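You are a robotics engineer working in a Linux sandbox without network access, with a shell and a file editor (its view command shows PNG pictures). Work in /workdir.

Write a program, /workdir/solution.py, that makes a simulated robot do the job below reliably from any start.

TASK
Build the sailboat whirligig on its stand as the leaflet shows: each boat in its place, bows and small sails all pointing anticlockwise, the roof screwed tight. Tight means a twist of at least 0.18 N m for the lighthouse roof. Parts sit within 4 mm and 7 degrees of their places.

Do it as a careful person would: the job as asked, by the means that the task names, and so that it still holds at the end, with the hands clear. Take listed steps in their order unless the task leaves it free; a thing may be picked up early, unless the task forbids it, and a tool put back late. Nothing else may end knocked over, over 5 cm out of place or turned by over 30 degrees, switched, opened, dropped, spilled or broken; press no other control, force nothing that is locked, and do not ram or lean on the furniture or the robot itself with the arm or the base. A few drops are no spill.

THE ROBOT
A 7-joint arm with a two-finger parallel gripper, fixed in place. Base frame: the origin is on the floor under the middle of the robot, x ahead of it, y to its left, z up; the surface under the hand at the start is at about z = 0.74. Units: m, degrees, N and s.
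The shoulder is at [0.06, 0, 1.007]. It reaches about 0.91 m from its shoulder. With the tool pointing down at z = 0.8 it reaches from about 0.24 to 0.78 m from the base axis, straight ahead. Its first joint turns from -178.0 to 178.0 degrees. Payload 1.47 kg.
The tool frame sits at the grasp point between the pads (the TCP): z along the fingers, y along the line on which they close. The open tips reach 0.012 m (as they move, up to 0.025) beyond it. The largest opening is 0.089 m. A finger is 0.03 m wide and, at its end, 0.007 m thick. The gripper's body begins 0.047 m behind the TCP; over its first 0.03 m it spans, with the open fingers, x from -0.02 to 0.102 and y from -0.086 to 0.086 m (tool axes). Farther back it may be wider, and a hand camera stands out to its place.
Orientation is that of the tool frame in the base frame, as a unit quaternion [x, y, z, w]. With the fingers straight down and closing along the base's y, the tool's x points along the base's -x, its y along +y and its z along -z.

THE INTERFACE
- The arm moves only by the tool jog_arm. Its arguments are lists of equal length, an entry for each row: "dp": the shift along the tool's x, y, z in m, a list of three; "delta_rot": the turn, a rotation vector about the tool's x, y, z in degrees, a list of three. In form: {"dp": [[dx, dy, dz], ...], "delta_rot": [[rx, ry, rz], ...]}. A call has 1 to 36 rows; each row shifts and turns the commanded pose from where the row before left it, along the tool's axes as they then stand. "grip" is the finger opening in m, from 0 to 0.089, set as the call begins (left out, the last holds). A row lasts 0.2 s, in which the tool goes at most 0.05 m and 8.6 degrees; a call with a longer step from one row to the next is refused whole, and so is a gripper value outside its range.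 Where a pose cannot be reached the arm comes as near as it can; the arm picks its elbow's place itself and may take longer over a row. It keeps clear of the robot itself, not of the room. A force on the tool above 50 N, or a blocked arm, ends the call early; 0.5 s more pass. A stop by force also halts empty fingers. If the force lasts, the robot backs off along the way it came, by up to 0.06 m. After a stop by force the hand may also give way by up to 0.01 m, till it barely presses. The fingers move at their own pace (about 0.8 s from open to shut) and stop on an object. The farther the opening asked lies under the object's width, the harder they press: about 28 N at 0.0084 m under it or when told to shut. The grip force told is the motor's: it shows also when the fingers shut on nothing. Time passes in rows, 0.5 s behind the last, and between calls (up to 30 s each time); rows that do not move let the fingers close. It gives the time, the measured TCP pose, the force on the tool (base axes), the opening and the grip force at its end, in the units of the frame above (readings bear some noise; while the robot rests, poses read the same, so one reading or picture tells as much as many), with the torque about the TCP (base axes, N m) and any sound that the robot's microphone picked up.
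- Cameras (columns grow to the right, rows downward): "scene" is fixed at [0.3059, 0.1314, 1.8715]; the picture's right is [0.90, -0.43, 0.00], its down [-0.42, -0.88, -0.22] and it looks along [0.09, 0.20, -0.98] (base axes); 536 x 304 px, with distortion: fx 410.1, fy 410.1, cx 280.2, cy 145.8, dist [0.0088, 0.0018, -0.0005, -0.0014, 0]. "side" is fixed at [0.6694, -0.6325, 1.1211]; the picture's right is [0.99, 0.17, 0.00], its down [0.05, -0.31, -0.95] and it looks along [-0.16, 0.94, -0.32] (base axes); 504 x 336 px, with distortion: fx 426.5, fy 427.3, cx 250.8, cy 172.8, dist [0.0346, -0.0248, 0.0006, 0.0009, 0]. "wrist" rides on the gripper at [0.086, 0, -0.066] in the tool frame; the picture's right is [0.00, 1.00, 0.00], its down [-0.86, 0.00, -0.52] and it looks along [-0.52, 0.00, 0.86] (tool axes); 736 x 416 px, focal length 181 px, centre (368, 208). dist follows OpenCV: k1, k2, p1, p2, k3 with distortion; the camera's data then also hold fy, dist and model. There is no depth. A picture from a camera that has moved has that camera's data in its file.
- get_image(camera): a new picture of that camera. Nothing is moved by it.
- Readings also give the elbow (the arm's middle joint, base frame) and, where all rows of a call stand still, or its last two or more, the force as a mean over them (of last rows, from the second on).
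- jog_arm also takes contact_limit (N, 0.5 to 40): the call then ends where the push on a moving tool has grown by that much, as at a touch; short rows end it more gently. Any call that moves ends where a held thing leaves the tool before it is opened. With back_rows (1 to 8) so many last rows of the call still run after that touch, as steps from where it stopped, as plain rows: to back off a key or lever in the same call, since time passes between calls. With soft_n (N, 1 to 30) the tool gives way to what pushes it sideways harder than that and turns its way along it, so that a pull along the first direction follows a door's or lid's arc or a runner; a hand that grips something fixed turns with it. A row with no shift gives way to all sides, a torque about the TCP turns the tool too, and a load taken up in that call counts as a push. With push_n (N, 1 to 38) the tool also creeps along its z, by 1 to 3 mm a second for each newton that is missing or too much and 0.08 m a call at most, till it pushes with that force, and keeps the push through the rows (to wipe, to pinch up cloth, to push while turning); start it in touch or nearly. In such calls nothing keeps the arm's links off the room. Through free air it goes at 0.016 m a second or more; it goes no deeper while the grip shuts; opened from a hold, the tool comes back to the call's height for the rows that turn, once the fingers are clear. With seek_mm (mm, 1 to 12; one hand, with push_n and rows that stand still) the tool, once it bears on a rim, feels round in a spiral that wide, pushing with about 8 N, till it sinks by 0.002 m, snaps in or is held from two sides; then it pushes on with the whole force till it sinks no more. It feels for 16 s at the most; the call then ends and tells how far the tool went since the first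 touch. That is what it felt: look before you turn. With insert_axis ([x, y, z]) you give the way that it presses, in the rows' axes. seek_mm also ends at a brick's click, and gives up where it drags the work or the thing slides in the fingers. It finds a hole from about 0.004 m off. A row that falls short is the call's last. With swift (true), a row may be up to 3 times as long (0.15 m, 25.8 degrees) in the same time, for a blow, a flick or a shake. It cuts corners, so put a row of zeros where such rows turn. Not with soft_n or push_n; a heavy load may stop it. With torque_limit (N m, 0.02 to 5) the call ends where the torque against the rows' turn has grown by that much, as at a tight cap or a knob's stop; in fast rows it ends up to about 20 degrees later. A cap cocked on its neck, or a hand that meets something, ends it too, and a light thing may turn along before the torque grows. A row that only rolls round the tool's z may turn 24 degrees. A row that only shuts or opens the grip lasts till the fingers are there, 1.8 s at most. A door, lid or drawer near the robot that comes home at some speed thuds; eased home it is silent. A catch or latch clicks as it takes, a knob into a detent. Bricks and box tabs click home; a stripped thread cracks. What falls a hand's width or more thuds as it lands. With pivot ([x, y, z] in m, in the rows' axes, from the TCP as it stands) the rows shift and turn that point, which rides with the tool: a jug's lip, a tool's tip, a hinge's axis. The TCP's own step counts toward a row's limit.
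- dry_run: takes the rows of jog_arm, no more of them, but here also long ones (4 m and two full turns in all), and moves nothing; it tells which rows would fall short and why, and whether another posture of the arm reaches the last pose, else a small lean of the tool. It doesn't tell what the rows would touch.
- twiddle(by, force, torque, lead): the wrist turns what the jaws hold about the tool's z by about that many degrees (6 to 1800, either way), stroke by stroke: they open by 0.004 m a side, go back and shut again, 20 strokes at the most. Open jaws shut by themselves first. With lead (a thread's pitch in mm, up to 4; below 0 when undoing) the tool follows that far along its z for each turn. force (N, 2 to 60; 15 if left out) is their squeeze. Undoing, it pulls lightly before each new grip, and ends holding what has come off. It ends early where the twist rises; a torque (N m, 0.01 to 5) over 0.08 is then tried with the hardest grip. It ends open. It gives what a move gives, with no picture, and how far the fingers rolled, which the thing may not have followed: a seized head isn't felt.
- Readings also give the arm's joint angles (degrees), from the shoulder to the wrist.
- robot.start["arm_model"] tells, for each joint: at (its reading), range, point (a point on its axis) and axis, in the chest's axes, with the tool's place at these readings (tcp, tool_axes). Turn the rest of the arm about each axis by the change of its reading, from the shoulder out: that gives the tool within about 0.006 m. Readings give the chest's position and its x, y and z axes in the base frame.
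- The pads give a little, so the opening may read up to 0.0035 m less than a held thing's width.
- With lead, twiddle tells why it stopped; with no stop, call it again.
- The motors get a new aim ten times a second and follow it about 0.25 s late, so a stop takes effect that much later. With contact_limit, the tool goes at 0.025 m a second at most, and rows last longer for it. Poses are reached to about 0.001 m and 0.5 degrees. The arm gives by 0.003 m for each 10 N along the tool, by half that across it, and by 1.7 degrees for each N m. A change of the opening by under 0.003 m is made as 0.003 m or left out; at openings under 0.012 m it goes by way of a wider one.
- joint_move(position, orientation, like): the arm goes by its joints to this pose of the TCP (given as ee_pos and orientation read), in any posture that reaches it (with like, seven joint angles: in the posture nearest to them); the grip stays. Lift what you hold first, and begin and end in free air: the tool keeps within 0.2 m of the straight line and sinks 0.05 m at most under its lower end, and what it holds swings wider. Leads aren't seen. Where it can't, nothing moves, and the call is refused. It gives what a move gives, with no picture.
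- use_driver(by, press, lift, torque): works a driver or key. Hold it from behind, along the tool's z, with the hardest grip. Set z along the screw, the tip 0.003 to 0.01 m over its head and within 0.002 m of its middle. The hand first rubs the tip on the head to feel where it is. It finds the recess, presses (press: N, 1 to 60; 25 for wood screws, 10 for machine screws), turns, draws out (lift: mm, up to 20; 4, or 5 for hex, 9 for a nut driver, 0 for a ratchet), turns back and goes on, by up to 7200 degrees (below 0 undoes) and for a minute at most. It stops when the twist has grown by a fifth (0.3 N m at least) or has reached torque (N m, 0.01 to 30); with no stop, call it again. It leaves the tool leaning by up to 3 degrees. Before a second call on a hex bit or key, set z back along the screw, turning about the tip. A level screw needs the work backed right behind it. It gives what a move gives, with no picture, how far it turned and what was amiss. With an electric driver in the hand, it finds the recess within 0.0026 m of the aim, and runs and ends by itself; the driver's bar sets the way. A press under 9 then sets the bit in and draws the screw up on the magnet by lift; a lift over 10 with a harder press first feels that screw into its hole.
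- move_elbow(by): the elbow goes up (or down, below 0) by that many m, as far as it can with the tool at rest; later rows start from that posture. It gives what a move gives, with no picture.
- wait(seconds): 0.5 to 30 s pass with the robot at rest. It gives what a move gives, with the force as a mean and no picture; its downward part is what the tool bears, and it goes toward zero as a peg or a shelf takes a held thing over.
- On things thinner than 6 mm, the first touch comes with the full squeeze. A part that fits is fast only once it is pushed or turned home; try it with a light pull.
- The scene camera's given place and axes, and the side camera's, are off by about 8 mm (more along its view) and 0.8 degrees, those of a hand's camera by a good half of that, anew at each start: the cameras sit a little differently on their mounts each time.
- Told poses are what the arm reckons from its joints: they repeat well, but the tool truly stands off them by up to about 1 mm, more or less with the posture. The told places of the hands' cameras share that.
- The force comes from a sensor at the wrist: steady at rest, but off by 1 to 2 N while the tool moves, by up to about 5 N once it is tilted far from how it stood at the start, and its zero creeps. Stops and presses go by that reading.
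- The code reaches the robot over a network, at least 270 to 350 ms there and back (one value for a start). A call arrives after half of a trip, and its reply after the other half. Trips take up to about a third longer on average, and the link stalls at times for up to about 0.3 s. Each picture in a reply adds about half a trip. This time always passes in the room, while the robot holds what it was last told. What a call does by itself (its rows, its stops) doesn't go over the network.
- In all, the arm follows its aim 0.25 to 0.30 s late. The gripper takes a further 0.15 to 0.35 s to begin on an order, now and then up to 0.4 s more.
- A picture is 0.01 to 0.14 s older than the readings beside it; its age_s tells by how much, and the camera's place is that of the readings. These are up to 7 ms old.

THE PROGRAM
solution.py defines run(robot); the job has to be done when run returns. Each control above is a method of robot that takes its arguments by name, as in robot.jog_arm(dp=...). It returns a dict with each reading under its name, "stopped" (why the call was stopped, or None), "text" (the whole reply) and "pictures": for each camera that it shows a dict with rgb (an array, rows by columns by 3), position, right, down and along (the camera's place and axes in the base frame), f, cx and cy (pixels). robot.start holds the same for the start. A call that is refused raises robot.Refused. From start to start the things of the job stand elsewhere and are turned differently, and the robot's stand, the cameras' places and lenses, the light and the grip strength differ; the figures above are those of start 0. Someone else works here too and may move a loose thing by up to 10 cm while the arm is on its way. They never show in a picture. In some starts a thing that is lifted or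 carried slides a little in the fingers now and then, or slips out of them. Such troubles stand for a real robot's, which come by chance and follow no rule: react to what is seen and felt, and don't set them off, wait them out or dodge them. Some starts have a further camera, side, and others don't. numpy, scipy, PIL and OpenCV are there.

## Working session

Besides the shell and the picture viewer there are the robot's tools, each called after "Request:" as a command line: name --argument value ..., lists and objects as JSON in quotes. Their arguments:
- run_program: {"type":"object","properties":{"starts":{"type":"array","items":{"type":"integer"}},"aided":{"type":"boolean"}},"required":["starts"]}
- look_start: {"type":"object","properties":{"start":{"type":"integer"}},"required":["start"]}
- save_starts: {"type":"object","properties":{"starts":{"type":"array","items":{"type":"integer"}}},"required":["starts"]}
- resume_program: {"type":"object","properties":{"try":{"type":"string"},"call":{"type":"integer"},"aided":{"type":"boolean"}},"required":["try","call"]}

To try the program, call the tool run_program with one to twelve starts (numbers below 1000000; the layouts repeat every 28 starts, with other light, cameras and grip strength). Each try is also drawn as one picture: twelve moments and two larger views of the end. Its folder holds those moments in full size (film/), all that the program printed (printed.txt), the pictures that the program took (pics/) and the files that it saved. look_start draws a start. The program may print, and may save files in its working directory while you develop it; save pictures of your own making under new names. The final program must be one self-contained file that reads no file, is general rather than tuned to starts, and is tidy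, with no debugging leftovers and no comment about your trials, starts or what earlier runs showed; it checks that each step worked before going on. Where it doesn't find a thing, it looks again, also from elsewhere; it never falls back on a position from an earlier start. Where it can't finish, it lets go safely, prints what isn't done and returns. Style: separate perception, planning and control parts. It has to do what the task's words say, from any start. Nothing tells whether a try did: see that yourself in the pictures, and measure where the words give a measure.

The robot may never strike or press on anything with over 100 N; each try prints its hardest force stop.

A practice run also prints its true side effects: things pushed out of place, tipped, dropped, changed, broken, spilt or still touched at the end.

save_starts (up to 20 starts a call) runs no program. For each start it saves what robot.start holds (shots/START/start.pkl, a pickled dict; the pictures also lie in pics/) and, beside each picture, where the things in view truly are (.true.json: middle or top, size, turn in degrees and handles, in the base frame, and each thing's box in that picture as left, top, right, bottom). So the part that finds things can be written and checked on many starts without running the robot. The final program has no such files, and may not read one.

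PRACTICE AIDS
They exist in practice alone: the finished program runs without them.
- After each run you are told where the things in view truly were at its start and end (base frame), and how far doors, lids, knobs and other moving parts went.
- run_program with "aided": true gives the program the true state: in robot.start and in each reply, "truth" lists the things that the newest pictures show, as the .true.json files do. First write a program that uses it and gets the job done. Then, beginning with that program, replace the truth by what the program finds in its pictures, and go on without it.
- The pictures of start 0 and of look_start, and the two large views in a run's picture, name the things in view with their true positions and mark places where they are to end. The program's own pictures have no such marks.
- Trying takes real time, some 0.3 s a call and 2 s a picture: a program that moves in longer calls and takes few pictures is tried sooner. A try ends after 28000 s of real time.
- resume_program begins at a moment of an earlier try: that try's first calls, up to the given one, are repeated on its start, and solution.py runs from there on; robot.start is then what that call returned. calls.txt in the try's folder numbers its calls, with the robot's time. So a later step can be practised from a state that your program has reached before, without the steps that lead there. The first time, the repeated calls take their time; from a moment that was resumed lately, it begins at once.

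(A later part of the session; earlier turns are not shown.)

Request:
run_program --starts '[1001,1002,1003,1004,1005,1006,1007,1008,1009,1010]' --aided false

```text
start 1001: the program ran to its end; ended at 1329 s after 465 calls; force stops 0; side effects: none; picture: runs/041_start1001/film.png
truly, at the start (base frame, m): whirligig stand middle [0.38, 0.442, 0.834], turned 125.0 degrees; brass bearing disc middle [0.82, 0.322, 0.744], turned -152.0 degrees; teal cross arm middle [0.241, 0.763, 0.756], turned 132.0 degrees; white cross arm middle [0.283, 0.312, 0.756], turned -31.0 degrees; red boat hull middle [0.407, 0.087, 0.752], turned -152.0 degrees; wooden sail middle [0.065, 0.491, 0.81], turned -63.0 degrees; blue boat hull middle [0.512, -0.011, 0.752], turned -11.0 degrees; wooden sail middle [0.127, 0.522, 0.81], turned -63.0 degrees; orange boat hull middle [0.475, 0.312, 0.752], turned 23.0 degrees; wooden sail middle [0.19, 0.554, 0.81], turned -63.0 degrees; green boat hull middle [0.577, 0.119, 0.752], turned 169.0 degrees; wooden sail middle [0.252, 0.586, 0.81], turned -63.0 degrees; white tower piece middle [0.71, 0.153, 0.762], turned 29.0 degrees; black tower piece middle [0.61, 0.41, 0.757], turned -82.0 degrees; gallery disc middle [0.686, 0.344, 0.744], turned 175.0 degrees; lantern bead middle [0.547, 0.236, 0.751], turned -99.0 degrees
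truly, at the end (base frame, m): whirligig stand middle [0.38, 0.442, 0.834], turned 125.0 degrees; brass bearing disc middle [0.381, 0.442, 0.784], turned -78.0 degrees; teal cross arm middle [0.38, 0.442, 0.804], turned 83.0 degrees; white cross arm middle [0.38, 0.442, 0.804], turned -7.0 degrees; red boat hull middle [0.383, 0.564, 0.813], turned 172.0 degrees; wooden sail middle [0.258, 0.442, 0.875], turned -98.0 degrees; blue boat hull middle [0.258, 0.444, 0.813], turned -97.0 degrees; wooden sail middle [0.381, 0.564, 0.875], turned 171.0 degrees; orange boat hull middle [0.377, 0.318, 0.813], turned -8.0 degrees; wooden sail middle [0.379, 0.318, 0.875], turned -8.0 degrees; green boat hull middle [0.503, 0.44, 0.813], turned 83.0 degrees; wooden sail middle [0.504, 0.442, 0.875], turned 82.0 degrees; white tower piece middle [0.38, 0.443, 0.828], turned 59.0 degrees; black tower piece middle [0.381, 0.442, 0.868], turned -59.0 degrees; gallery disc middle [0.38, 0.442, 0.89], turned -160.0 degrees; lantern bead middle [0.38, 0.443, 0.906], turned -75.0 degrees
Trouble: the blue hull can't be fitted the way it is held.

start 1002: the program ran to its end; ended at 1444 s after 510 calls; force stops 0; side effects: none; picture: runs/041_start1002/film.png
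truly, at the start (base frame, m): whirligig stand middle [0.354, 0.432, 0.834], turned 23.0 degrees; brass bearing disc middle [0.51, 0.295, 0.744], turned 173.0 degrees; teal cross arm middle [0.062, 0.424, 0.756], turned 137.0 degrees; white cross arm middle [0.207, 0.541, 0.756], turned 57.0 degrees; red boat hull middle [0.473, 0.088, 0.752], turned -48.0 degrees; wooden sail middle [0.038, 0.621, 0.81], turned -63.0 degrees; blue boat hull middle [0.573, -0.029, 0.752], turned -27.0 degrees; wooden sail middle [0.1, 0.653, 0.81], turned -63.0 degrees; orange boat hull middle [0.579, 0.136, 0.752], turned -74.0 degrees; wooden sail middle [0.163, 0.685, 0.81], turned -63.0 degrees; green boat hull middle [0.717, 0.032, 0.752], turned 131.0 degrees; wooden sail middle [0.225, 0.716, 0.81], turned -63.0 degrees; white tower piece middle [0.636, 0.333, 0.762], turned 25.0 degrees; black tower piece middle [0.85, 0.273, 0.757], turned 144.0 degrees; gallery disc middle [0.421, 0.238, 0.744], turned -26.0 degrees; lantern bead middle [0.54, 0.464, 0.751], turned 140.0 degrees
truly, at the end (base frame, m): whirligig stand middle [0.354, 0.432, 0.834], turned 23.0 degrees; brass bearing disc middle [0.355, 0.432, 0.784], turned -152.0 degrees; teal cross arm middle [0.354, 0.432, 0.804], turned 50.0 degrees; white cross arm middle [0.354, 0.432, 0.804], turned 140.0 degrees; red boat hull middle [0.423, 0.532, 0.813], turned 140.0 degrees; wooden sail middle [0.286, 0.33, 0.875], turned -41.0 degrees; blue boat hull middle [0.254, 0.501, 0.813], turned -131.0 degrees; wooden sail middle [0.421, 0.534, 0.875], turned 139.0 degrees; orange boat hull middle [0.285, 0.331, 0.813], turned -40.0 degrees; wooden sail middle [0.456, 0.363, 0.875], turned 49.0 degrees; green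 boat hull middle [0.455, 0.361, 0.813], turned 49.0 degrees; wooden sail middle [0.251, 0.499, 0.875], turned -132.0 degrees; white tower piece middle [0.355, 0.431, 0.828], turned 39.0 degrees; black tower piece middle [0.355, 0.432, 0.868], turned 88.0 degrees; gallery disc middle [0.354, 0.432, 0.89], turned -7.0 degrees; lantern bead middle [0.354, 0.432, 0.906], turned 144.0 degrees
Trouble: the orange hull is nowhere to be seen.

start 1003: the program ran to its end; ended at 5012 s after 1582 calls; force stops 0; side effects: wg arm1 on the floor; picture: runs/041_start1003/film.png
truly, at the start (base frame, m): whirligig stand middle [0.511, 0.471, 0.834], turned -149.0 degrees; brass bearing disc middle [0.303, 0.532, 0.744], turned -81.0 degrees; teal cross arm middle [0.229, 0.404, 0.756], turned 111.0 degrees; white cross arm middle [0.107, 0.62, 0.756], turned -130.0 degrees; red boat hull middle [0.371, 0.17, 0.752], turned -85.0 degrees; wooden sail middle [-0.052, 0.596, 0.81], turned -40.0 degrees; blue boat hull middle [0.491, 0.093, 0.752], turned 32.0 degrees; wooden sail middle [-0.006, 0.649, 0.81], turned -40.0 degrees; orange boat hull middle [0.633, 0.137, 0.752], turned 140.0 degrees; wooden sail middle [0.039, 0.702, 0.81], turned -40.0 degrees; green boat hull middle [0.565, 0.279, 0.752], turned -147.0 degrees; wooden sail middle [0.085, 0.756, 0.81], turned -40.0 degrees; white tower piece middle [0.659, 0.365, 0.762], turned 39.0 degrees; black tower piece middle [0.483, 0.208, 0.757], turned -82.0 degrees; gallery disc middle [0.582, 0.036, 0.744], turned -173.0 degrees; lantern bead middle [0.507, -0.035, 0.751], turned -56.0 degrees
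truly, at the end (base frame, m): whirligig stand middle [0.511, 0.471, 0.834], turned -149.0 degrees; brass bearing disc middle [0.512, 0.471, 0.784], turned -99.0 degrees; teal cross arm middle [0.511, 0.471, 0.804], turned 6.0 degrees; white cross arm middle [-0.047, 0.432, 0.014], turned 124.0 degrees; red boat hull middle [0.371, 0.17, 0.752], turned -85.0 degrees; wooden sail middle [-0.049, 0.598, 0.81], turned -39.0 degrees; blue boat hull middle [0.491, 0.093, 0.752], turned 32.0 degrees; wooden sail middle [-0.005, 0.651, 0.81], turned -38.0 degrees; orange boat hull middle [0.633, 0.137, 0.752], turned 140.0 degrees; wooden sail middle [0.04, 0.705, 0.81], turned -39.0 degrees; green boat hull middle [0.565, 0.279, 0.752], turned -147.0 degrees; wooden sail middle [0.08, 0.755, 0.81], turned -39.0 degrees; white tower piece middle [0.659, 0.365, 0.762], turned 39.0 degrees; black tower piece middle [0.483, 0.208, 0.757], turned -82.0 degrees; gallery disc middle [0.582, 0.036, 0.744], turned -173.0 degrees; lantern bead middle [0.507, -0.035, 0.751], turned -56.0 degrees
Trouble: stopped in row 6: the held thing left the tool; the commanded pose is now the measured one.
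Trouble: stopped in row 7: the held thing left the tool; the commanded pose is now the measured one.
Trouble: the white arm can't be brought to its place.
Trouble: the white arm can't be brought to its place.
Trouble: the white arm can't be brought to its place.
Trouble: the white arm can't be brought to its place.
Trouble: the white arm can't be brought to its place.
Trouble: stopped in row 5: the held thing left the tool; the commanded pose is now the measured one.
Trouble: the white arm can't be brought to its place.
Trouble: stopped in row 14: the held thing left the tool; the commanded pose is now the measured one.
Trouble: stopped in row 14: the arm was blocked (arm near the robot's body); the commanded pose is now the measured one.
Trouble: stopped in row 21: the arm was blocked (arm near the robot's body); the commanded pose is now the measured one.
Not done: white arm on the stand.
Not done: white tower piece on the stand.
Not done: black tower piece on the stand.
Not done: gallery disc on the stand.
Not done: lantern bead on the stand.
Not done: roof on the stand.
Not done: red hull on the teal arm.
Not done: blue hull on the white arm.
Not done: orange hull on the teal arm.
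Not done: green hull on the white arm.
Not done: sail on the red hull.
Not done: sail on the blue hull.
Not done: sail on the orange hull.
Not done: sail on the green hull.
Not done: screwing the roof tight.

start 1004: the program ran to its end; ended at 1590 s after 572 calls; force stops 0; side effects: none; picture: runs/041_start1004/film.png
truly, at the start (base frame, m): whirligig stand middle [0.386, -0.047, 0.834], turned -24.0 degrees; brass bearing disc middle [0.522, -0.344, 0.744], turned 49.0 degrees; teal cross arm middle [0.698, 0.008, 0.756], turned 83.0 degrees; white cross arm middle [0.485, 0.144, 0.756], turned -163.0 degrees; red boat hull middle [0.331, -0.222, 0.752], turned -41.0 degrees; wooden sail middle [0.344, 0.28, 0.81], turned -91.0 degrees; blue boat hull middle [0.397, -0.485, 0.752], turned 72.0 degrees; wooden sail middle [0.414, 0.279, 0.81], turned -91.0 degrees; orange boat hull middle [0.431, -0.311, 0.752], turned -95.0 degrees; wooden sail middle [0.484, 0.277, 0.81], turned -91.0 degrees; green boat hull middle [0.712, -0.376, 0.752], turned 73.0 degrees; wooden sail middle [0.554, 0.276, 0.81], turned -91.0 degrees; white tower piece middle [0.557, -0.177, 0.762], turned 135.0 degrees; black tower piece middle [0.692, -0.206, 0.757], turned 126.0 degrees; gallery disc middle [0.305, -0.49, 0.744], turned 32.0 degrees; lantern bead middle [0.687, -0.479, 0.751], turned -45.0 degrees
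truly, at the end (base frame, m): whirligig stand middle [0.386, -0.047, 0.834], turned -24.0 degrees; brass bearing disc middle [0.386, -0.047, 0.784], turned 61.0 degrees; teal cross arm middle [0.387, -0.047, 0.804], turned 22.0 degrees; white cross arm middle [0.387, -0.046, 0.804], turned 113.0 degrees; red boat hull middle [0.495, 0.01, 0.813], turned 113.0 degrees; wooden sail middle [0.327, 0.061, 0.875], turned -158.0 degrees; blue boat hull middle [0.329, 0.062, 0.813], turned -157.0 degrees; wooden sail middle [0.494, 0.012, 0.875], turned 113.0 degrees; orange boat hull middle [0.278, -0.103, 0.813], turned -67.0 degrees; wooden sail middle [0.278, -0.105, 0.875], turned -67.0 degrees; green boat hull middle [0.445, -0.155, 0.813], turned 23.0 degrees; wooden sail middle [0.448, -0.154, 0.875], turned 23.0 degrees; white tower piece middle [0.387, -0.047, 0.828], turned 135.0 degrees; black tower piece middle [0.386, -0.047, 0.868], turned 139.0 degrees; gallery disc middle [0.387, -0.046, 0.89], turned 84.0 degrees; lantern bead middle [0.386, -0.047, 0.906], turned -21.0 degrees
Trouble: stopped in row 4: the held thing left the tool; the commanded pose is now the measured one.
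Trouble: stopped in row 7: the held thing left the tool; the commanded pose is now the measured one.
Trouble: stopped in row 12: the held thing left the tool; the commanded pose is now the measured one.

start 1005: the program ran to its end; ended at 1104 s after 403 calls; force stops 0; side effects: none; picture: runs/041_start1005/film.png
truly, at the start (base frame, m): whirligig stand middle [0.527, 0.106, 0.834], turned -128.0 degrees; brass bearing disc middle [0.491, -0.253, 0.744], turned 126.0 degrees; teal cross arm middle [0.528, 0.31, 0.756], turned 10.0 degrees; white cross arm middle [0.512, 0.405, 0.756], turned 1.0 degrees; red boat hull middle [0.377, 0.068, 0.752], turned -73.0 degrees; wooden sail middle [0.436, 0.56, 0.81], turned -111.0 degrees; blue boat hull middle [0.556, -0.384, 0.752], turned -156.0 degrees; wooden sail middle [0.501, 0.535, 0.81], turned -111.0 degrees; orange boat hull middle [0.363, -0.071, 0.752], turned 82.0 degrees; wooden sail middle [0.567, 0.51, 0.81], turned -111.0 degrees; green boat hull middle [0.314, -0.271, 0.752], turned -94.0 degrees; wooden sail middle [0.632, 0.486, 0.81], turned -111.0 degrees; white tower piece middle [0.395, -0.266, 0.762], turned -77.0 degrees; black tower piece middle [0.457, -0.031, 0.757], turned 73.0 degrees; gallery disc middle [0.565, -0.037, 0.744], turned 169.0 degrees; lantern bead middle [0.74, -0.213, 0.751], turned 72.0 degrees
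truly, at the end (base frame, m): whirligig stand middle [0.527, 0.106, 0.834], turned -128.0 degrees; brass bearing disc middle [0.527, 0.106, 0.784], turned 168.0 degrees; teal cross arm middle [0.527, 0.106, 0.804], turned 56.0 degrees; white cross arm middle [0.527, 0.107, 0.804], turned -34.0 degrees; red boat hull middle [0.587, 0.214, 0.813], turned 147.0 degrees; wooden sail middle [0.585, 0.215, 0.875], turned 147.0 degrees; blue boat hull middle [0.419, 0.164, 0.813], turned -123.0 degrees; wooden sail middle [0.417, 0.162, 0.875], turned -122.0 degrees; orange boat hull middle [0.468, 0.0, 0.813], turned -33.0 degrees; wooden sail middle [0.638, 0.05, 0.875], turned 58.0 degrees; green boat hull middle [0.636, 0.048, 0.813], turned 57.0 degrees; wooden sail middle [0.47, -0.001, 0.875], turned -33.0 degrees; white tower piece middle [0.527, 0.106, 0.828], turned -25.0 degrees; black tower piece middle [0.528, 0.106, 0.868], turned 82.0 degrees; gallery disc middle [0.527, 0.106, 0.89], turned 166.0 degrees; lantern bead middle [0.528, 0.106, 0.906], turned 98.0 degrees

start 1006: the program ran to its end; ended at 1652 s after 589 calls; force stops 0; side effects: none; picture: runs/041_start1006/film.png
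truly, at the start (base frame, m): whirligig stand middle [0.665, 0.142, 0.834], turned 10.0 degrees; brass bearing disc middle [0.613, -0.028, 0.744], turned 159.0 degrees; teal cross arm middle [0.481, 0.275, 0.756], turned 1.0 degrees; white cross arm middle [0.585, 0.333, 0.756], turned 2.0 degrees; red boat hull middle [0.42, -0.284, 0.752], turned -119.0 degrees; wooden sail middle [0.412, 0.454, 0.81], turned -81.0 degrees; blue boat hull middle [0.545, -0.137, 0.752], turned -153.0 degrees; wooden sail middle [0.481, 0.466, 0.81], turned -81.0 degrees; orange boat hull middle [0.395, -0.143, 0.752], turned 72.0 degrees; wooden sail middle [0.55, 0.477, 0.81], turned -81.0 degrees; green boat hull middle [0.689, -0.292, 0.752], turned 11.0 degrees; wooden sail middle [0.619, 0.489, 0.81], turned -81.0 degrees; white tower piece middle [0.513, 0.084, 0.762], turned 105.0 degrees; black tower piece middle [0.739, -0.2, 0.757], turned 33.0 degrees; gallery disc middle [0.406, 0.103, 0.744], turned 52.0 degrees; lantern bead middle [0.56, -0.43, 0.751], turned 174.0 degrees
truly, at the end (base frame, m): whirligig stand middle [0.665, 0.142, 0.834], turned 10.0 degrees; brass bearing disc middle [0.665, 0.142, 0.784], turned 172.0 degrees; teal cross arm middle [0.665, 0.142, 0.804], turned 36.0 degrees; white cross arm middle [0.665, 0.143, 0.804], turned -54.0 degrees; red boat hull middle [0.756, 0.223, 0.813], turned 126.0 degrees; wooden sail middle [0.583, 0.232, 0.875], turned -145.0 degrees; blue boat hull middle [0.585, 0.234, 0.813], turned -144.0 degrees; wooden sail middle [0.749, 0.053, 0.875], turned 36.0 degrees; orange boat hull middle [0.573, 0.061, 0.813], turned -54.0 degrees; wooden sail middle [0.575, 0.059, 0.875], turned -54.0 degrees; green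 boat hull middle [0.746, 0.051, 0.813], turned 36.0 degrees; wooden sail middle [0.755, 0.225, 0.875], turned 126.0 degrees; white tower piece middle [0.665, 0.142, 0.828], turned 96.0 degrees; black tower piece middle [0.665, 0.142, 0.868], turned 60.0 degrees; gallery disc middle [0.665, 0.142, 0.89], turned 43.0 degrees; lantern bead middle [0.666, 0.142, 0.906], turned -134.0 degrees
Trouble: stopped in row 5: the held thing left the tool; the commanded pose is now the measured one.
Trouble: stopped in row 4: the held thing left the tool; the commanded pose is now the measured one.
Trouble: stopped in row 6: the held thing left the tool; the commanded pose is now the measured one.
Trouble: stopped in row 7: the held thing left the tool; the commanded pose is now the measured one.

start 1007: the program ran to its end; ended at 1898 s after 636 calls; force stops 0; side effects: none; picture: runs/041_start1007/film.png
truly, at the start (base frame, m): whirligig stand middle [0.363, 0.38, 0.834], turned -43.0 degrees; brass bearing disc middle [0.515, 0.312, 0.744], turned -89.0 degrees; teal cross arm middle [0.194, 0.56, 0.756], turned 50.0 degrees; white cross arm middle [0.311, 0.528, 0.756], turned 29.0 degrees; red boat hull middle [0.281, 0.253, 0.752], turned 176.0 degrees; wooden sail middle [0.033, 0.568, 0.81], turned -34.0 degrees; blue boat hull middle [0.564, 0.063, 0.752], turned -123.0 degrees; wooden sail middle [0.073, 0.626, 0.81], turned -34.0 degrees; orange boat hull middle [0.502, 0.198, 0.752], turned 145.0 degrees; wooden sail middle [0.112, 0.684, 0.81], turned -34.0 degrees; green boat hull middle [0.385, 0.153, 0.752], turned 180.0 degrees; wooden sail middle [0.152, 0.741, 0.81], turned -34.0 degrees; white tower piece middle [0.513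, 0.446, 0.762], turned 34.0 degrees; black tower piece middle [0.781, 0.347, 0.757], turned 21.0 degrees; gallery disc middle [0.769, 0.227, 0.744], turned -173.0 degrees; lantern bead middle [0.685, 0.18, 0.751], turned 14.0 degrees
truly, at the end (base frame, m): whirligig stand middle [0.363, 0.379, 0.834], turned -43.0 degrees; brass bearing disc middle [0.363, 0.379, 0.784], turned -78.0 degrees; teal cross arm middle [0.363, 0.379, 0.804], turned 68.0 degrees; white cross arm middle [0.363, 0.379, 0.804], turned -22.0 degrees; red boat hull middle [0.399, 0.495, 0.813], turned 158.0 degrees; wooden sail middle [0.244, 0.413, 0.875], turned -113.0 degrees; blue boat hull middle [0.245, 0.416, 0.813], turned -113.0 degrees; wooden sail middle [0.328, 0.261, 0.875], turned -22.0 degrees; orange boat hull middle [0.326, 0.261, 0.813], turned -22.0 degrees; wooden sail middle [0.396, 0.496, 0.875], turned 157.0 degrees; green boat hull middle [0.48, 0.343, 0.813], turned 67.0 degrees; wooden sail middle [0.481, 0.344, 0.875], turned 67.0 degrees; white tower piece middle [0.362, 0.379, 0.828], turned 41.0 degrees; black tower piece middle [0.363, 0.379, 0.868], turned 23.0 degrees; gallery disc middle [0.362, 0.379, 0.89], turned -137.0 degrees; lantern bead middle [0.362, 0.379, 0.906], turned 51.0 degrees
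Trouble: the jaws didn't shut well on the black tower piece.
Trouble: the hand touched something on its way to the sail.

start 1008: the program ran to its end; ended at 1420 s after 473 calls; force stops 0; side effects: none; picture: runs/041_start1008/film.png
truly, at the start (base frame, m): whirligig stand middle [0.353, 0.349, 0.834], turned 103.0 degrees; brass bearing disc middle [0.769, 0.212, 0.744], turned 129.0 degrees; teal cross arm middle [0.339, 0.521, 0.756], turned -134.0 degrees; white cross arm middle [0.261, 0.567, 0.756], turned 45.0 degrees; red boat hull middle [0.709, -0.058, 0.752], turned 119.0 degrees; wooden sail middle [0.108, 0.525, 0.81], turned -31.0 degrees; blue boat hull middle [0.629, 0.05, 0.752], turned -75.0 degrees; wooden sail middle [0.144, 0.585, 0.81], turned -31.0 degrees; orange boat hull middle [0.474, 0.256, 0.752], turned -135.0 degrees; wooden sail middle [0.18, 0.645, 0.81], turned -31.0 degrees; green boat hull middle [0.456, 0.134, 0.752], turned 34.0 degrees; wooden sail middle [0.217, 0.705, 0.81], turned -31.0 degrees; white tower piece middle [0.566, 0.195, 0.762], turned -94.0 degrees; black tower piece middle [0.857, 0.093, 0.757], turned 14.0 degrees; gallery disc middle [0.537, 0.107, 0.744], turned -138.0 degrees; lantern bead middle [0.673, 0.164, 0.751], turned 123.0 degrees
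truly, at the end (base frame, m): whirligig stand middle [0.353, 0.349, 0.834], turned 103.0 degrees; brass bearing disc middle [0.353, 0.349, 0.784], turned 160.0 degrees; teal cross arm middle [0.354, 0.348, 0.804], turned -146.0 degrees; white cross arm middle [0.354, 0.349, 0.804], turned 124.0 degrees; red boat hull middle [0.448, 0.426, 0.813], turned 124.0 degrees; wooden sail middle [0.262, 0.268, 0.875], turned -56.0 degrees; blue boat hull middle [0.275, 0.443, 0.813], turned -146.0 degrees; wooden sail middle [0.447, 0.428, 0.875], turned 124.0 degrees; orange boat hull middle [0.26, 0.27, 0.813], turned -56.0 degrees; wooden sail middle [0.434, 0.257, 0.875], turned 34.0 degrees; green boat hull middle [0.432, 0.255, 0.813], turned 36.0 degrees; wooden sail middle [0.273, 0.442, 0.875], turned -146.0 degrees; white tower piece middle [0.353, 0.349, 0.828], turned -56.0 degrees; black tower piece middle [0.353, 0.348, 0.868], turned 35.0 degrees; gallery disc middle [0.353, 0.349, 0.89], turned -104.0 degrees; lantern bead middle [0.353, 0.349, 0.906], turned 156.0 degrees
Trouble: the jaws didn't shut well on the black tower piece.

start 1009: the program ran to its end; ended at 1557 s after 543 calls; force stops 0; side effects: none; picture: runs/041_start1009/film.png
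truly, at the start (base frame, m): whirligig stand middle [0.544, -0.059, 0.834], turned 86.0 degrees; brass bearing disc middle [0.504, -0.231, 0.744], turned -25.0 degrees; teal cross arm middle [0.55, 0.095, 0.756], turned -176.0 degrees; white cross arm middle [0.469, 0.224, 0.756], turned 165.0 degrees; red boat hull middle [0.362, -0.232, 0.752], turned -11.0 degrees; wooden sail middle [0.394, 0.341, 0.81], turned -79.0 degrees; blue boat hull middle [0.404, -0.337, 0.752], turned 91.0 degrees; wooden sail middle [0.463, 0.355, 0.81], turned -79.0 degrees; orange boat hull middle [0.38, 0.02, 0.752], turned 10.0 degrees; wooden sail middle [0.531, 0.369, 0.81], turned -79.0 degrees; green boat hull middle [0.621, -0.504, 0.752], turned -151.0 degrees; wooden sail middle [0.6, 0.383, 0.81], turned -79.0 degrees; white tower piece middle [0.713, -0.349, 0.762], turned -132.0 degrees; black tower piece middle [0.586, -0.372, 0.757], turned -81.0 degrees; gallery disc middle [0.624, -0.235, 0.744], turned 140.0 degrees; lantern bead middle [0.405, -0.503, 0.751], turned -43.0 degrees
truly, at the end (base frame, m): whirligig stand middle [0.544, -0.059, 0.834], turned 85.0 degrees; brass bearing disc middle [0.544, -0.059, 0.784], turned 72.0 degrees; teal cross arm middle [0.544, -0.06, 0.804], turned 127.0 degrees; white cross arm middle [0.544, -0.059, 0.804], turned -142.0 degrees; red boat hull middle [0.627, -0.149, 0.813], turned 38.0 degrees; wooden sail middle [0.458, 0.03, 0.875], turned -143.0 degrees; blue boat hull middle [0.634, 0.024, 0.813], turned 128.0 degrees; wooden sail middle [0.632, 0.026, 0.875], turned 128.0 degrees; orange boat hull middle [0.461, 0.031, 0.813], turned -144.0 degrees; wooden sail middle [0.454, -0.146, 0.875], turned -52.0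 degrees; green boat hull middle [0.454, -0.144, 0.813], turned -55.0 degrees; wooden sail middle [0.628, -0.147, 0.875], turned 37.0 degrees; white tower piece middle [0.543, -0.059, 0.828], turned -109.0 degrees; black tower piece middle [0.544, -0.059, 0.868], turned -59.0 degrees; gallery disc middle [0.543, -0.059, 0.89], turned 178.0 degrees; lantern bead middle [0.544, -0.059, 0.906], turned 8.0 degrees
Trouble: the hand touched something on its way to the brass disc.
Trouble: stopped in row 14: the held thing left the tool; the commanded pose is now the measured one.

start 1010: the program ran to its end; ended at 2601 s after 942 calls; force stops 0; side effects: none; picture: runs/041_start1010/film.png
truly, at the start (base frame, m): whirligig stand middle [0.594, -0.017, 0.834], turned 18.0 degrees; brass bearing disc middle [0.514, -0.618, 0.744], turned 89.0 degrees; teal cross arm middle [0.52, 0.098, 0.756], turned 0.0 degrees; white cross arm middle [0.529, 0.151, 0.756], turned 0.0 degrees; red boat hull middle [0.386, -0.256, 0.752], turned 91.0 degrees; wooden sail middle [0.424, 0.272, 0.81], turned -78.0 degrees; blue boat hull middle [0.409, -0.598, 0.752], turned 49.0 degrees; wooden sail middle [0.493, 0.286, 0.81], turned -78.0 degrees; orange boat hull middle [0.449, -0.46, 0.752], turned -158.0 degrees; wooden sail middle [0.561, 0.301, 0.81], turned -78.0 degrees; green boat hull middle [0.592, -0.326, 0.752], turned 122.0 degrees; wooden sail middle [0.629, 0.316, 0.81], turned -78.0 degrees; white tower piece middle [0.609, -0.483, 0.762], turned -53.0 degrees; black tower piece middle [0.759, -0.304, 0.757], turned 56.0 degrees; gallery disc middle [0.54, -0.165, 0.744], turned -169.0 degrees; lantern bead middle [0.318, -0.359,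 0.751], turned 27.0 degrees
truly, at the end (base frame, m): whirligig stand middle [0.594, -0.017, 0.834], turned 18.0 degrees; brass bearing disc middle [0.593, -0.017, 0.784], turned 126.0 degrees; teal cross arm middle [0.593, -0.017, 0.804], turned 24.0 degrees; white cross arm middle [0.593, -0.017, 0.804], turned -66.0 degrees; red boat hull middle [0.386, -0.256, 0.752], turned 91.0 degrees; wooden sail middle [0.424, 0.272, 0.81], turned -78.0 degrees; blue boat hull middle [0.409, -0.598, 0.752], turned 49.0 degrees; wooden sail middle [0.493, 0.286, 0.81], turned -78.0 degrees; orange boat hull middle [0.449, -0.46, 0.752], turned -158.0 degrees; wooden sail middle [0.561, 0.301, 0.81], turned -78.0 degrees; green boat hull middle [0.592, -0.326, 0.752], turned 122.0 degrees; wooden sail middle [0.629, 0.316, 0.81], turned -78.0 degrees; white tower piece middle [0.593, -0.017, 0.828], turned -20.0 degrees; black tower piece middle [0.593, -0.017, 0.868], turned 140.0 degrees; gallery disc middle [0.594, -0.017, 0.89], turned -160.0 degrees; lantern bead middle [0.593, -0.017, 0.906], turned 80.0 degrees
Trouble: the roof is seen at another place each time.
Trouble: the roof is seen at another place each time.
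Trouble: the roof is seen at another place each time.
Trouble: the roof is seen at another place each time.
Trouble: the roof is seen at another place each time.
Trouble: the roof is seen at another place each time.
Trouble: the roof is seen at another place each time.
Trouble: the roof is seen at another place each time.
Trouble: the roof is seen at another place each time.
Trouble: the roof is seen at another place each time.
Trouble: the roof is seen at another place each time.
Trouble: the roof is seen at another place each time.
Not done: roof on the stand.
Not done: red hull on the teal arm.
Not done: blue hull on the white arm.
Not done: orange hull on the teal arm.
Not done: green hull on the white arm.
Not done: sail on the red hull.
Not done: sail on the blue hull.
Not done: sail on the orange hull.
Not done: sail on the green hull.
Not done: screwing the roof tight.
```

```bash
cd /workdir; md5sum solution.py; ls runs/041_start1003 runs/041_start1003/film | tr '\n' ' '; ls runs/041_start1003/pics | wc -l; ls runs/041_start1010/pics | sed -n '1,8p;120,126p' | tr '\n' ' '; cat runs/041_start1010/pics/$(ls runs/041_start1010/pics | grep json | sed -n 60p) | tr -d ' \n' | cut -c1-600
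```

```text
7c2dbb796ac0291d81ac393c4deec34d  solution.py
runs/041_start1003: calls.txt film film.png pics printed.txt solution.py  runs/041_start1003/film: 00_0s.png 01_98s.png 02_194s.png 03_413s.png 04_873s.png 05_1205s.png 06_1695s.png 07_2092s.png 08_2868s.png 09_3941s.png 10_4369s.png 11_5012s.png 936
000_scene.json 000_scene.png 000_side.json 000_side.png 000_wrist.json 000_wrist.png 007_wrist.json 007_wrist.png 222_wrist.png 225_wrist.json 225_wrist.png 232_wrist.json 232_wrist.png 235_wrist.json 235_wrist.png {"position":[0.3624,-0.4349,0.837],"right":[-0.8645,-0.5026,-0.0009],"down":[-0.4306,0.7398,0.517],"along":[-0.2592,0.4473,-0.856],"f":180.6,"cx":368.0,"cy":208.0,"age_s":0.089}
```

View /workdir/runs/041_start1003/film.png

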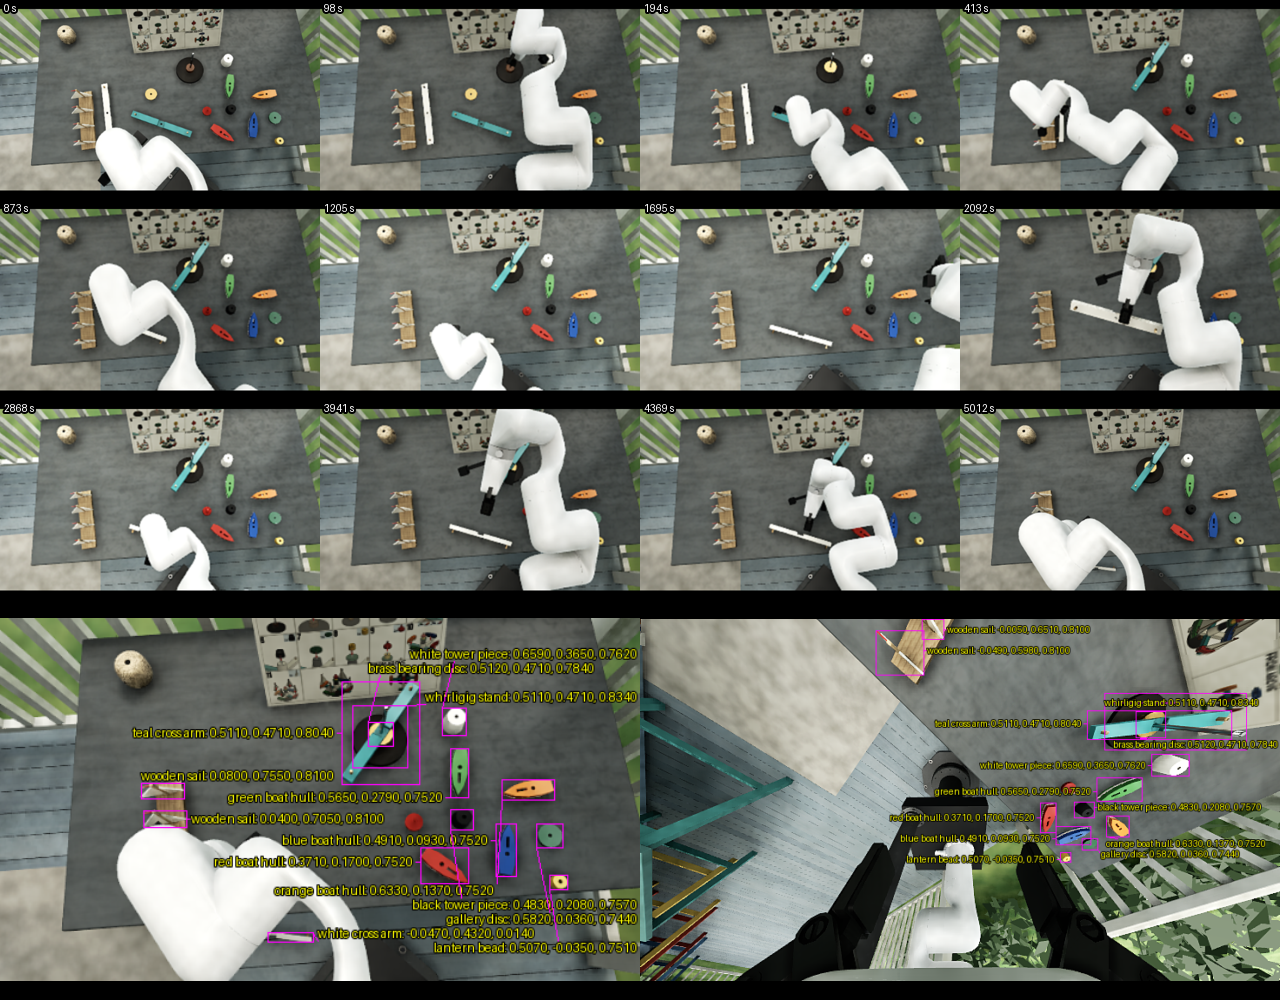

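```bash
cd /workdir; ls; wc -l src/*; cat src/00_head.py src/15_kinds.py
```

```text
build.py
c9.npy
c9b.npy
cal0.py
cases.pkl
chk.py
cols.py
cs.py
det.py
dv.py
ed.py
exp
fk.py
fk2.py
fuse.py
hb.py
hd.py
hs.py
lay.py
leaf.py
lf.py
lg.py
lib0.py
lib1.py
ly.py
m1.py
m2.py
m3.py
mk_cases.py
mkstate.py
mo.py
mo2.py
mo3.py
mont.py
p.out
p1.py
p2.py
pics
pk.py
pr.sh
q.py
q2.py
q3.py
rec.py
rf.py
roofs.py
runs
sc.py
shots
show.py
sl.py
solution.py
solution_v6.txt
src
src_v1
src_v2
src_v3
src_v4
src_v5
src_v6
start0
sv.py
t1.py
t2.py
t3.py
taps.py
tb.py
top.py
tr.py
trace.txt
v
wa.py
   128 src/00_head.py
   249 src/10_models.py
   104 src/15_kinds.py
   238 src/20_fit.py
   522 src/30_find.py
    67 src/40_kin.py
   372 src/45_plan.py
   149 src/50_arm.py
   435 src/60_job.py
  2264 total
"""Builds the sailboat whirligig.

Parts are found by fitting their models to the hand camera's pictures. Each is gripped so
that the hand stays clear both at the part and at its seat, is looked at in the hand and
over its seat, is lowered by feel, and is checked in its place before the next step.

The sections: geometry, models, perception, planning, control, and the job itself.
Lengths are in metres, angles in degrees, and poses are 4 x 4 matrices in the robot's
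base frame unless noted.
"""
from collections import Counter
from contextlib import suppress
from dataclasses import dataclass
from functools import cached_property, lru_cache
from itertools import islice, product
from operator import itemgetter

import cv2
import numpy as np
from scipy.optimize import linear_sum_assignment
from scipy.spatial import ConvexHull
from scipy.spatial.distance import cdist
from scipy.spatial.transform import Rotation

MM = 0.001
TABLE_Z = 0.74
SHOULDER = np.array([0.06, 0.0, 1.007])
UP = np.array([0.0, 0.0, 1.0])


class Trouble(Exception):
    """A step did not work; the message says what was seen or felt."""


# ======================================================================================
# Geometry
# ======================================================================================

def make_pose(rotation, position):
    pose = np.eye(4)
    pose[:3, :3], pose[:3, 3] = rotation, position
    return pose


def shift(x=0.0, y=0.0, z=0.0):
    return make_pose(np.eye(3), (x, y, z))


def turn(axis, degrees):
    i, j = {"x": (1, 2), "y": (2, 0), "z": (0, 1)}[axis]
    cos, sin = np.cos(np.radians(degrees)), np.sin(np.radians(degrees))
    pose = np.eye(4)
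    pose[i, i], pose[i, j], pose[j, i], pose[j, j] = cos, -sin, sin, cos
    return pose


def twist(vector):
    """The pose for a rotation vector (radians) followed by a shift."""
    return make_pose(Rotation.from_rotvec(vector[:3]).as_matrix(), vector[3:])


def inverse(pose):
    return np.linalg.inv(pose)


def about(point, motion):
    """A motion carried out about a point instead of the origin."""
    return shift(*point) @ motion @ shift(*-np.asarray(point))


def apply(pose, points):
    return np.asarray(points) @ pose[:3, :3].T + pose[:3, 3]


def unit(vectors):
    return vectors / np.maximum(np.linalg.norm(vectors, axis=-1, keepdims=True), 1e-12)


def wrap(degrees):
    return (degrees + 180.0) % 360.0 - 180.0


def heading(pose):
    return np.degrees(np.arctan2(pose[1, 0], pose[0, 0]))


def tilt_of(pose):
    return np.degrees(np.arccos(np.clip(pose[2, 2], -1.0, 1.0)))


def rotation_between(first, second):
    """The rotation vector (degrees, axes of first) that leads from first to second."""
    return Rotation.from_matrix(first[:3, :3].T @ second[:3, :3]).as_rotvec(degrees=True)


def has_moved(before, after, distance=6 * MM, angle=5):
    return (np.linalg.norm(before[:3, 3] - after[:3, 3]) > distance
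            or np.linalg.norm(rotation_between(before, after)) > angle)


def gap(first, second):
    """Distance between the origins of two poses, seen from above."""
    return np.linalg.norm(first[:2, 3] - second[:2, 3])


def bearing(point):
    return np.degrees(np.arctan2(point[1] - SHOULDER[1], point[0] - SHOULDER[0]))


def radius(point):
    return np.hypot(point[0] - SHOULDER[0], point[1] - SHOULDER[1])


def inland(outline, point):
    """How far a point lies within an outline, seen from above."""
    return cv2.pointPolygonTest(outline, (float(point[0]), float(point[1])), True)


def polar(direction, distance, z):
    """A pose at a bearing and distance from the shoulder, its x axis pointing outward."""
    return shift(*SHOULDER[:2], z) @ turn("z", direction) @ shift(distance)


def upright(x, y, z, yaw=0.0):
    return shift(x, y, z) @ turn("z", yaw)


FINGERS_DOWN = turn("x", 180)


@dataclass(frozen=True, eq=False)
class Grip:
    """A way to pinch a part: the jaws close along axis onto point, and their tips reach depth past it.

    A makeshift grip leaves the part's pose in the hand in doubt, and serves only to shift it.
    A deep grip holds only at its full depth, and tilt is how far the hand may lean.
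    """
    point: np.ndarray
    axis: np.ndarray
    width: float
    depth: float
    cost: float
    makeshift: bool = False
    deep: bool = False
    tilt: float = 90.0


@dataclass(frozen=True, eq=False)
class Kind:
    """A sort of thing.

    symmetry is the turn about its z axis that leaves it alike (0: any turn), slant is how far
    the hand may lean when it fits the part, and marks are spots of another colour (colour, point).
    """
    name: str
    shape: Shape
    colour: str
    symmetry: int = 360
    grips: tuple = ()
    slant: float = 0.0
    marks: tuple = ()


@dataclass(frozen=True, eq=False)
class Joint:
    """Where a part sits on the thing that bears it, and how far it slides down to get there."""
    kind: Kind
    base: Kind
    offset: np.ndarray
    depth: float


def pinch(x, z, width, depth, axis=(0, 1, 0), cost=0.0, **traits):
    return Grip(np.array([x, 0, z]) * MM, np.array(axis), width * MM, depth * MM, cost, **traits)


def askew(z, width, depth):
    """Grips with the hand leaning sideways, for a part that lies crosswise at the end of the reach."""
    return [pinch(0, z, width, depth, turn("x", roll)[:3, 1], abs(roll) / 3, makeshift=True)
            for roll in (10, -10, 18, -18)]


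def by_the_faces(x, height):
    """The grip on top and underside, for a part that lies on its side."""
    return pinch(x, height / 2, height, 6, UP, makeshift=True)


def round_part(name, shape, colour, *grips, slant=10):
    return Kind(name, shape, colour, 0, grips, slant)


def on_rod(kind, height, yaw=0):
    return Joint(kind, STAND, upright(0, 0, height * MM, yaw), (188 - height) * MM)


def on_peg(kind, arm, end):
    return Joint(kind, arm, turn("z", end) @ shift(122 * MM, 0, 13 * MM) @ turn("z", 90), 15 * MM)


ARM_GRIPS = (pinch(0, 9, 28, 7), *askew(9, 28, 7), by_the_faces(25, 18),
             pinch(35, 9, 28, 7, cost=3, makeshift=True), pinch(80, 9, 28, 7, cost=9, makeshift=True))
HULL_GRIPS = (pinch(0, 14, 36, 6), *askew(14, 36, 6), by_the_faces(0, 24))
FLAG_GRIP = pinch(-9.5, 121.5, 26, 8.5, (1, 0, 0), cost=6, deep=True)
SAIL_GRIPS = (pinch(0, 82, 5, 6), pinch(0, 94, 5, 6, cost=1), FLAG_GRIP,
              pinch(0, -3, 23.4, 6, (1, 0, 0), cost=8, makeshift=True, tilt=0),         # by the tab
              pinch(0, 5, 23.4, 6, (1, 0, 0), cost=10, makeshift=True),
              pinch(-9.5, 121.5, 26, 6, (1, 0, 0), cost=11, makeshift=True, tilt=0))    # by the flag's tip

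STAND = Kind("stand", stand_shape(), "black", 0)
RACK = Kind("rack", rack_shape(), "wood", 180)
LEAFLET = Kind("leaflet", leaflet_shape(), "print")
BRASS_DISC = round_part("brass disc", drilled_cone(28, 28, 8), "brass", pinch(0, 5, 56, 2))
TEAL_ARM = Kind("teal arm", arm_shape(True), "teal", 180, ARM_GRIPS, 10)
WHITE_ARM = Kind("white arm", arm_shape(False), "white", 180, ARM_GRIPS, 10)
WHITE_TOWER = round_part("white tower piece", drilled_cone(26, 22, 45), "white",
                         pinch(0, 34, 46.5, 6), by_the_faces(0, 45))
BLACK_TOWER = round_part("black tower piece", drilled_cone(22, 17, 35), "black",
                         pinch(0, 24, 39, 6), by_the_faces(0, 35))
GALLERY = round_part("gallery disc", drilled_cone(27, 27, 9), "sea green", pinch(0, 5, 54, 3))
LANTERN = round_part("lantern bead", drilled_cone(15, 15, 22), "yellow", pinch(0, 11, 30, 6), by_the_faces(0, 22))
ROOF = round_part("roof", roof_shape(), "red", pinch(0, 5, 40, 3), slant=0)
HULLS = [Kind(colour + " hull", hull_shape(), colour, 360, HULL_GRIPS, 35)
         for colour in ("red", "blue", "orange", "green")]
SAIL = Kind("sail", sail_shape(), "canvas", 360, SAIL_GRIPS, 48, (("red", (-9 * MM, 0, 121.5 * MM)),))

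RACK_JOINTS = [Joint(SAIL, RACK, shift(x * MM, 0, 6 * MM) @ turn("z", 90), 14 * MM) for x in SLOT_PLACES]
ROD_JOINTS = [on_rod(BRASS_DISC, 40), on_rod(TEAL_ARM, 48), on_rod(WHITE_ARM, 48, 90), on_rod(WHITE_TOWER, 66),
              on_rod(BLACK_TOWER, 111), on_rod(GALLERY, 146), on_rod(LANTERN, 155), on_rod(ROOF, 182)]
HULL_JOINTS = [on_peg(HULLS[0], TEAL_ARM, 0), on_peg(HULLS[1], WHITE_ARM, 0),
               on_peg(HULLS[2], TEAL_ARM, 180), on_peg(HULLS[3], WHITE_ARM, 180)]
SAIL_JOINTS = [Joint(SAIL, hull, shift(26 * MM, 0, 10 * MM), 14 * MM) for hull in HULLS]
LEAFLET_JOINTS = ROD_JOINTS + HULL_JOINTS + SAIL_JOINTS
```

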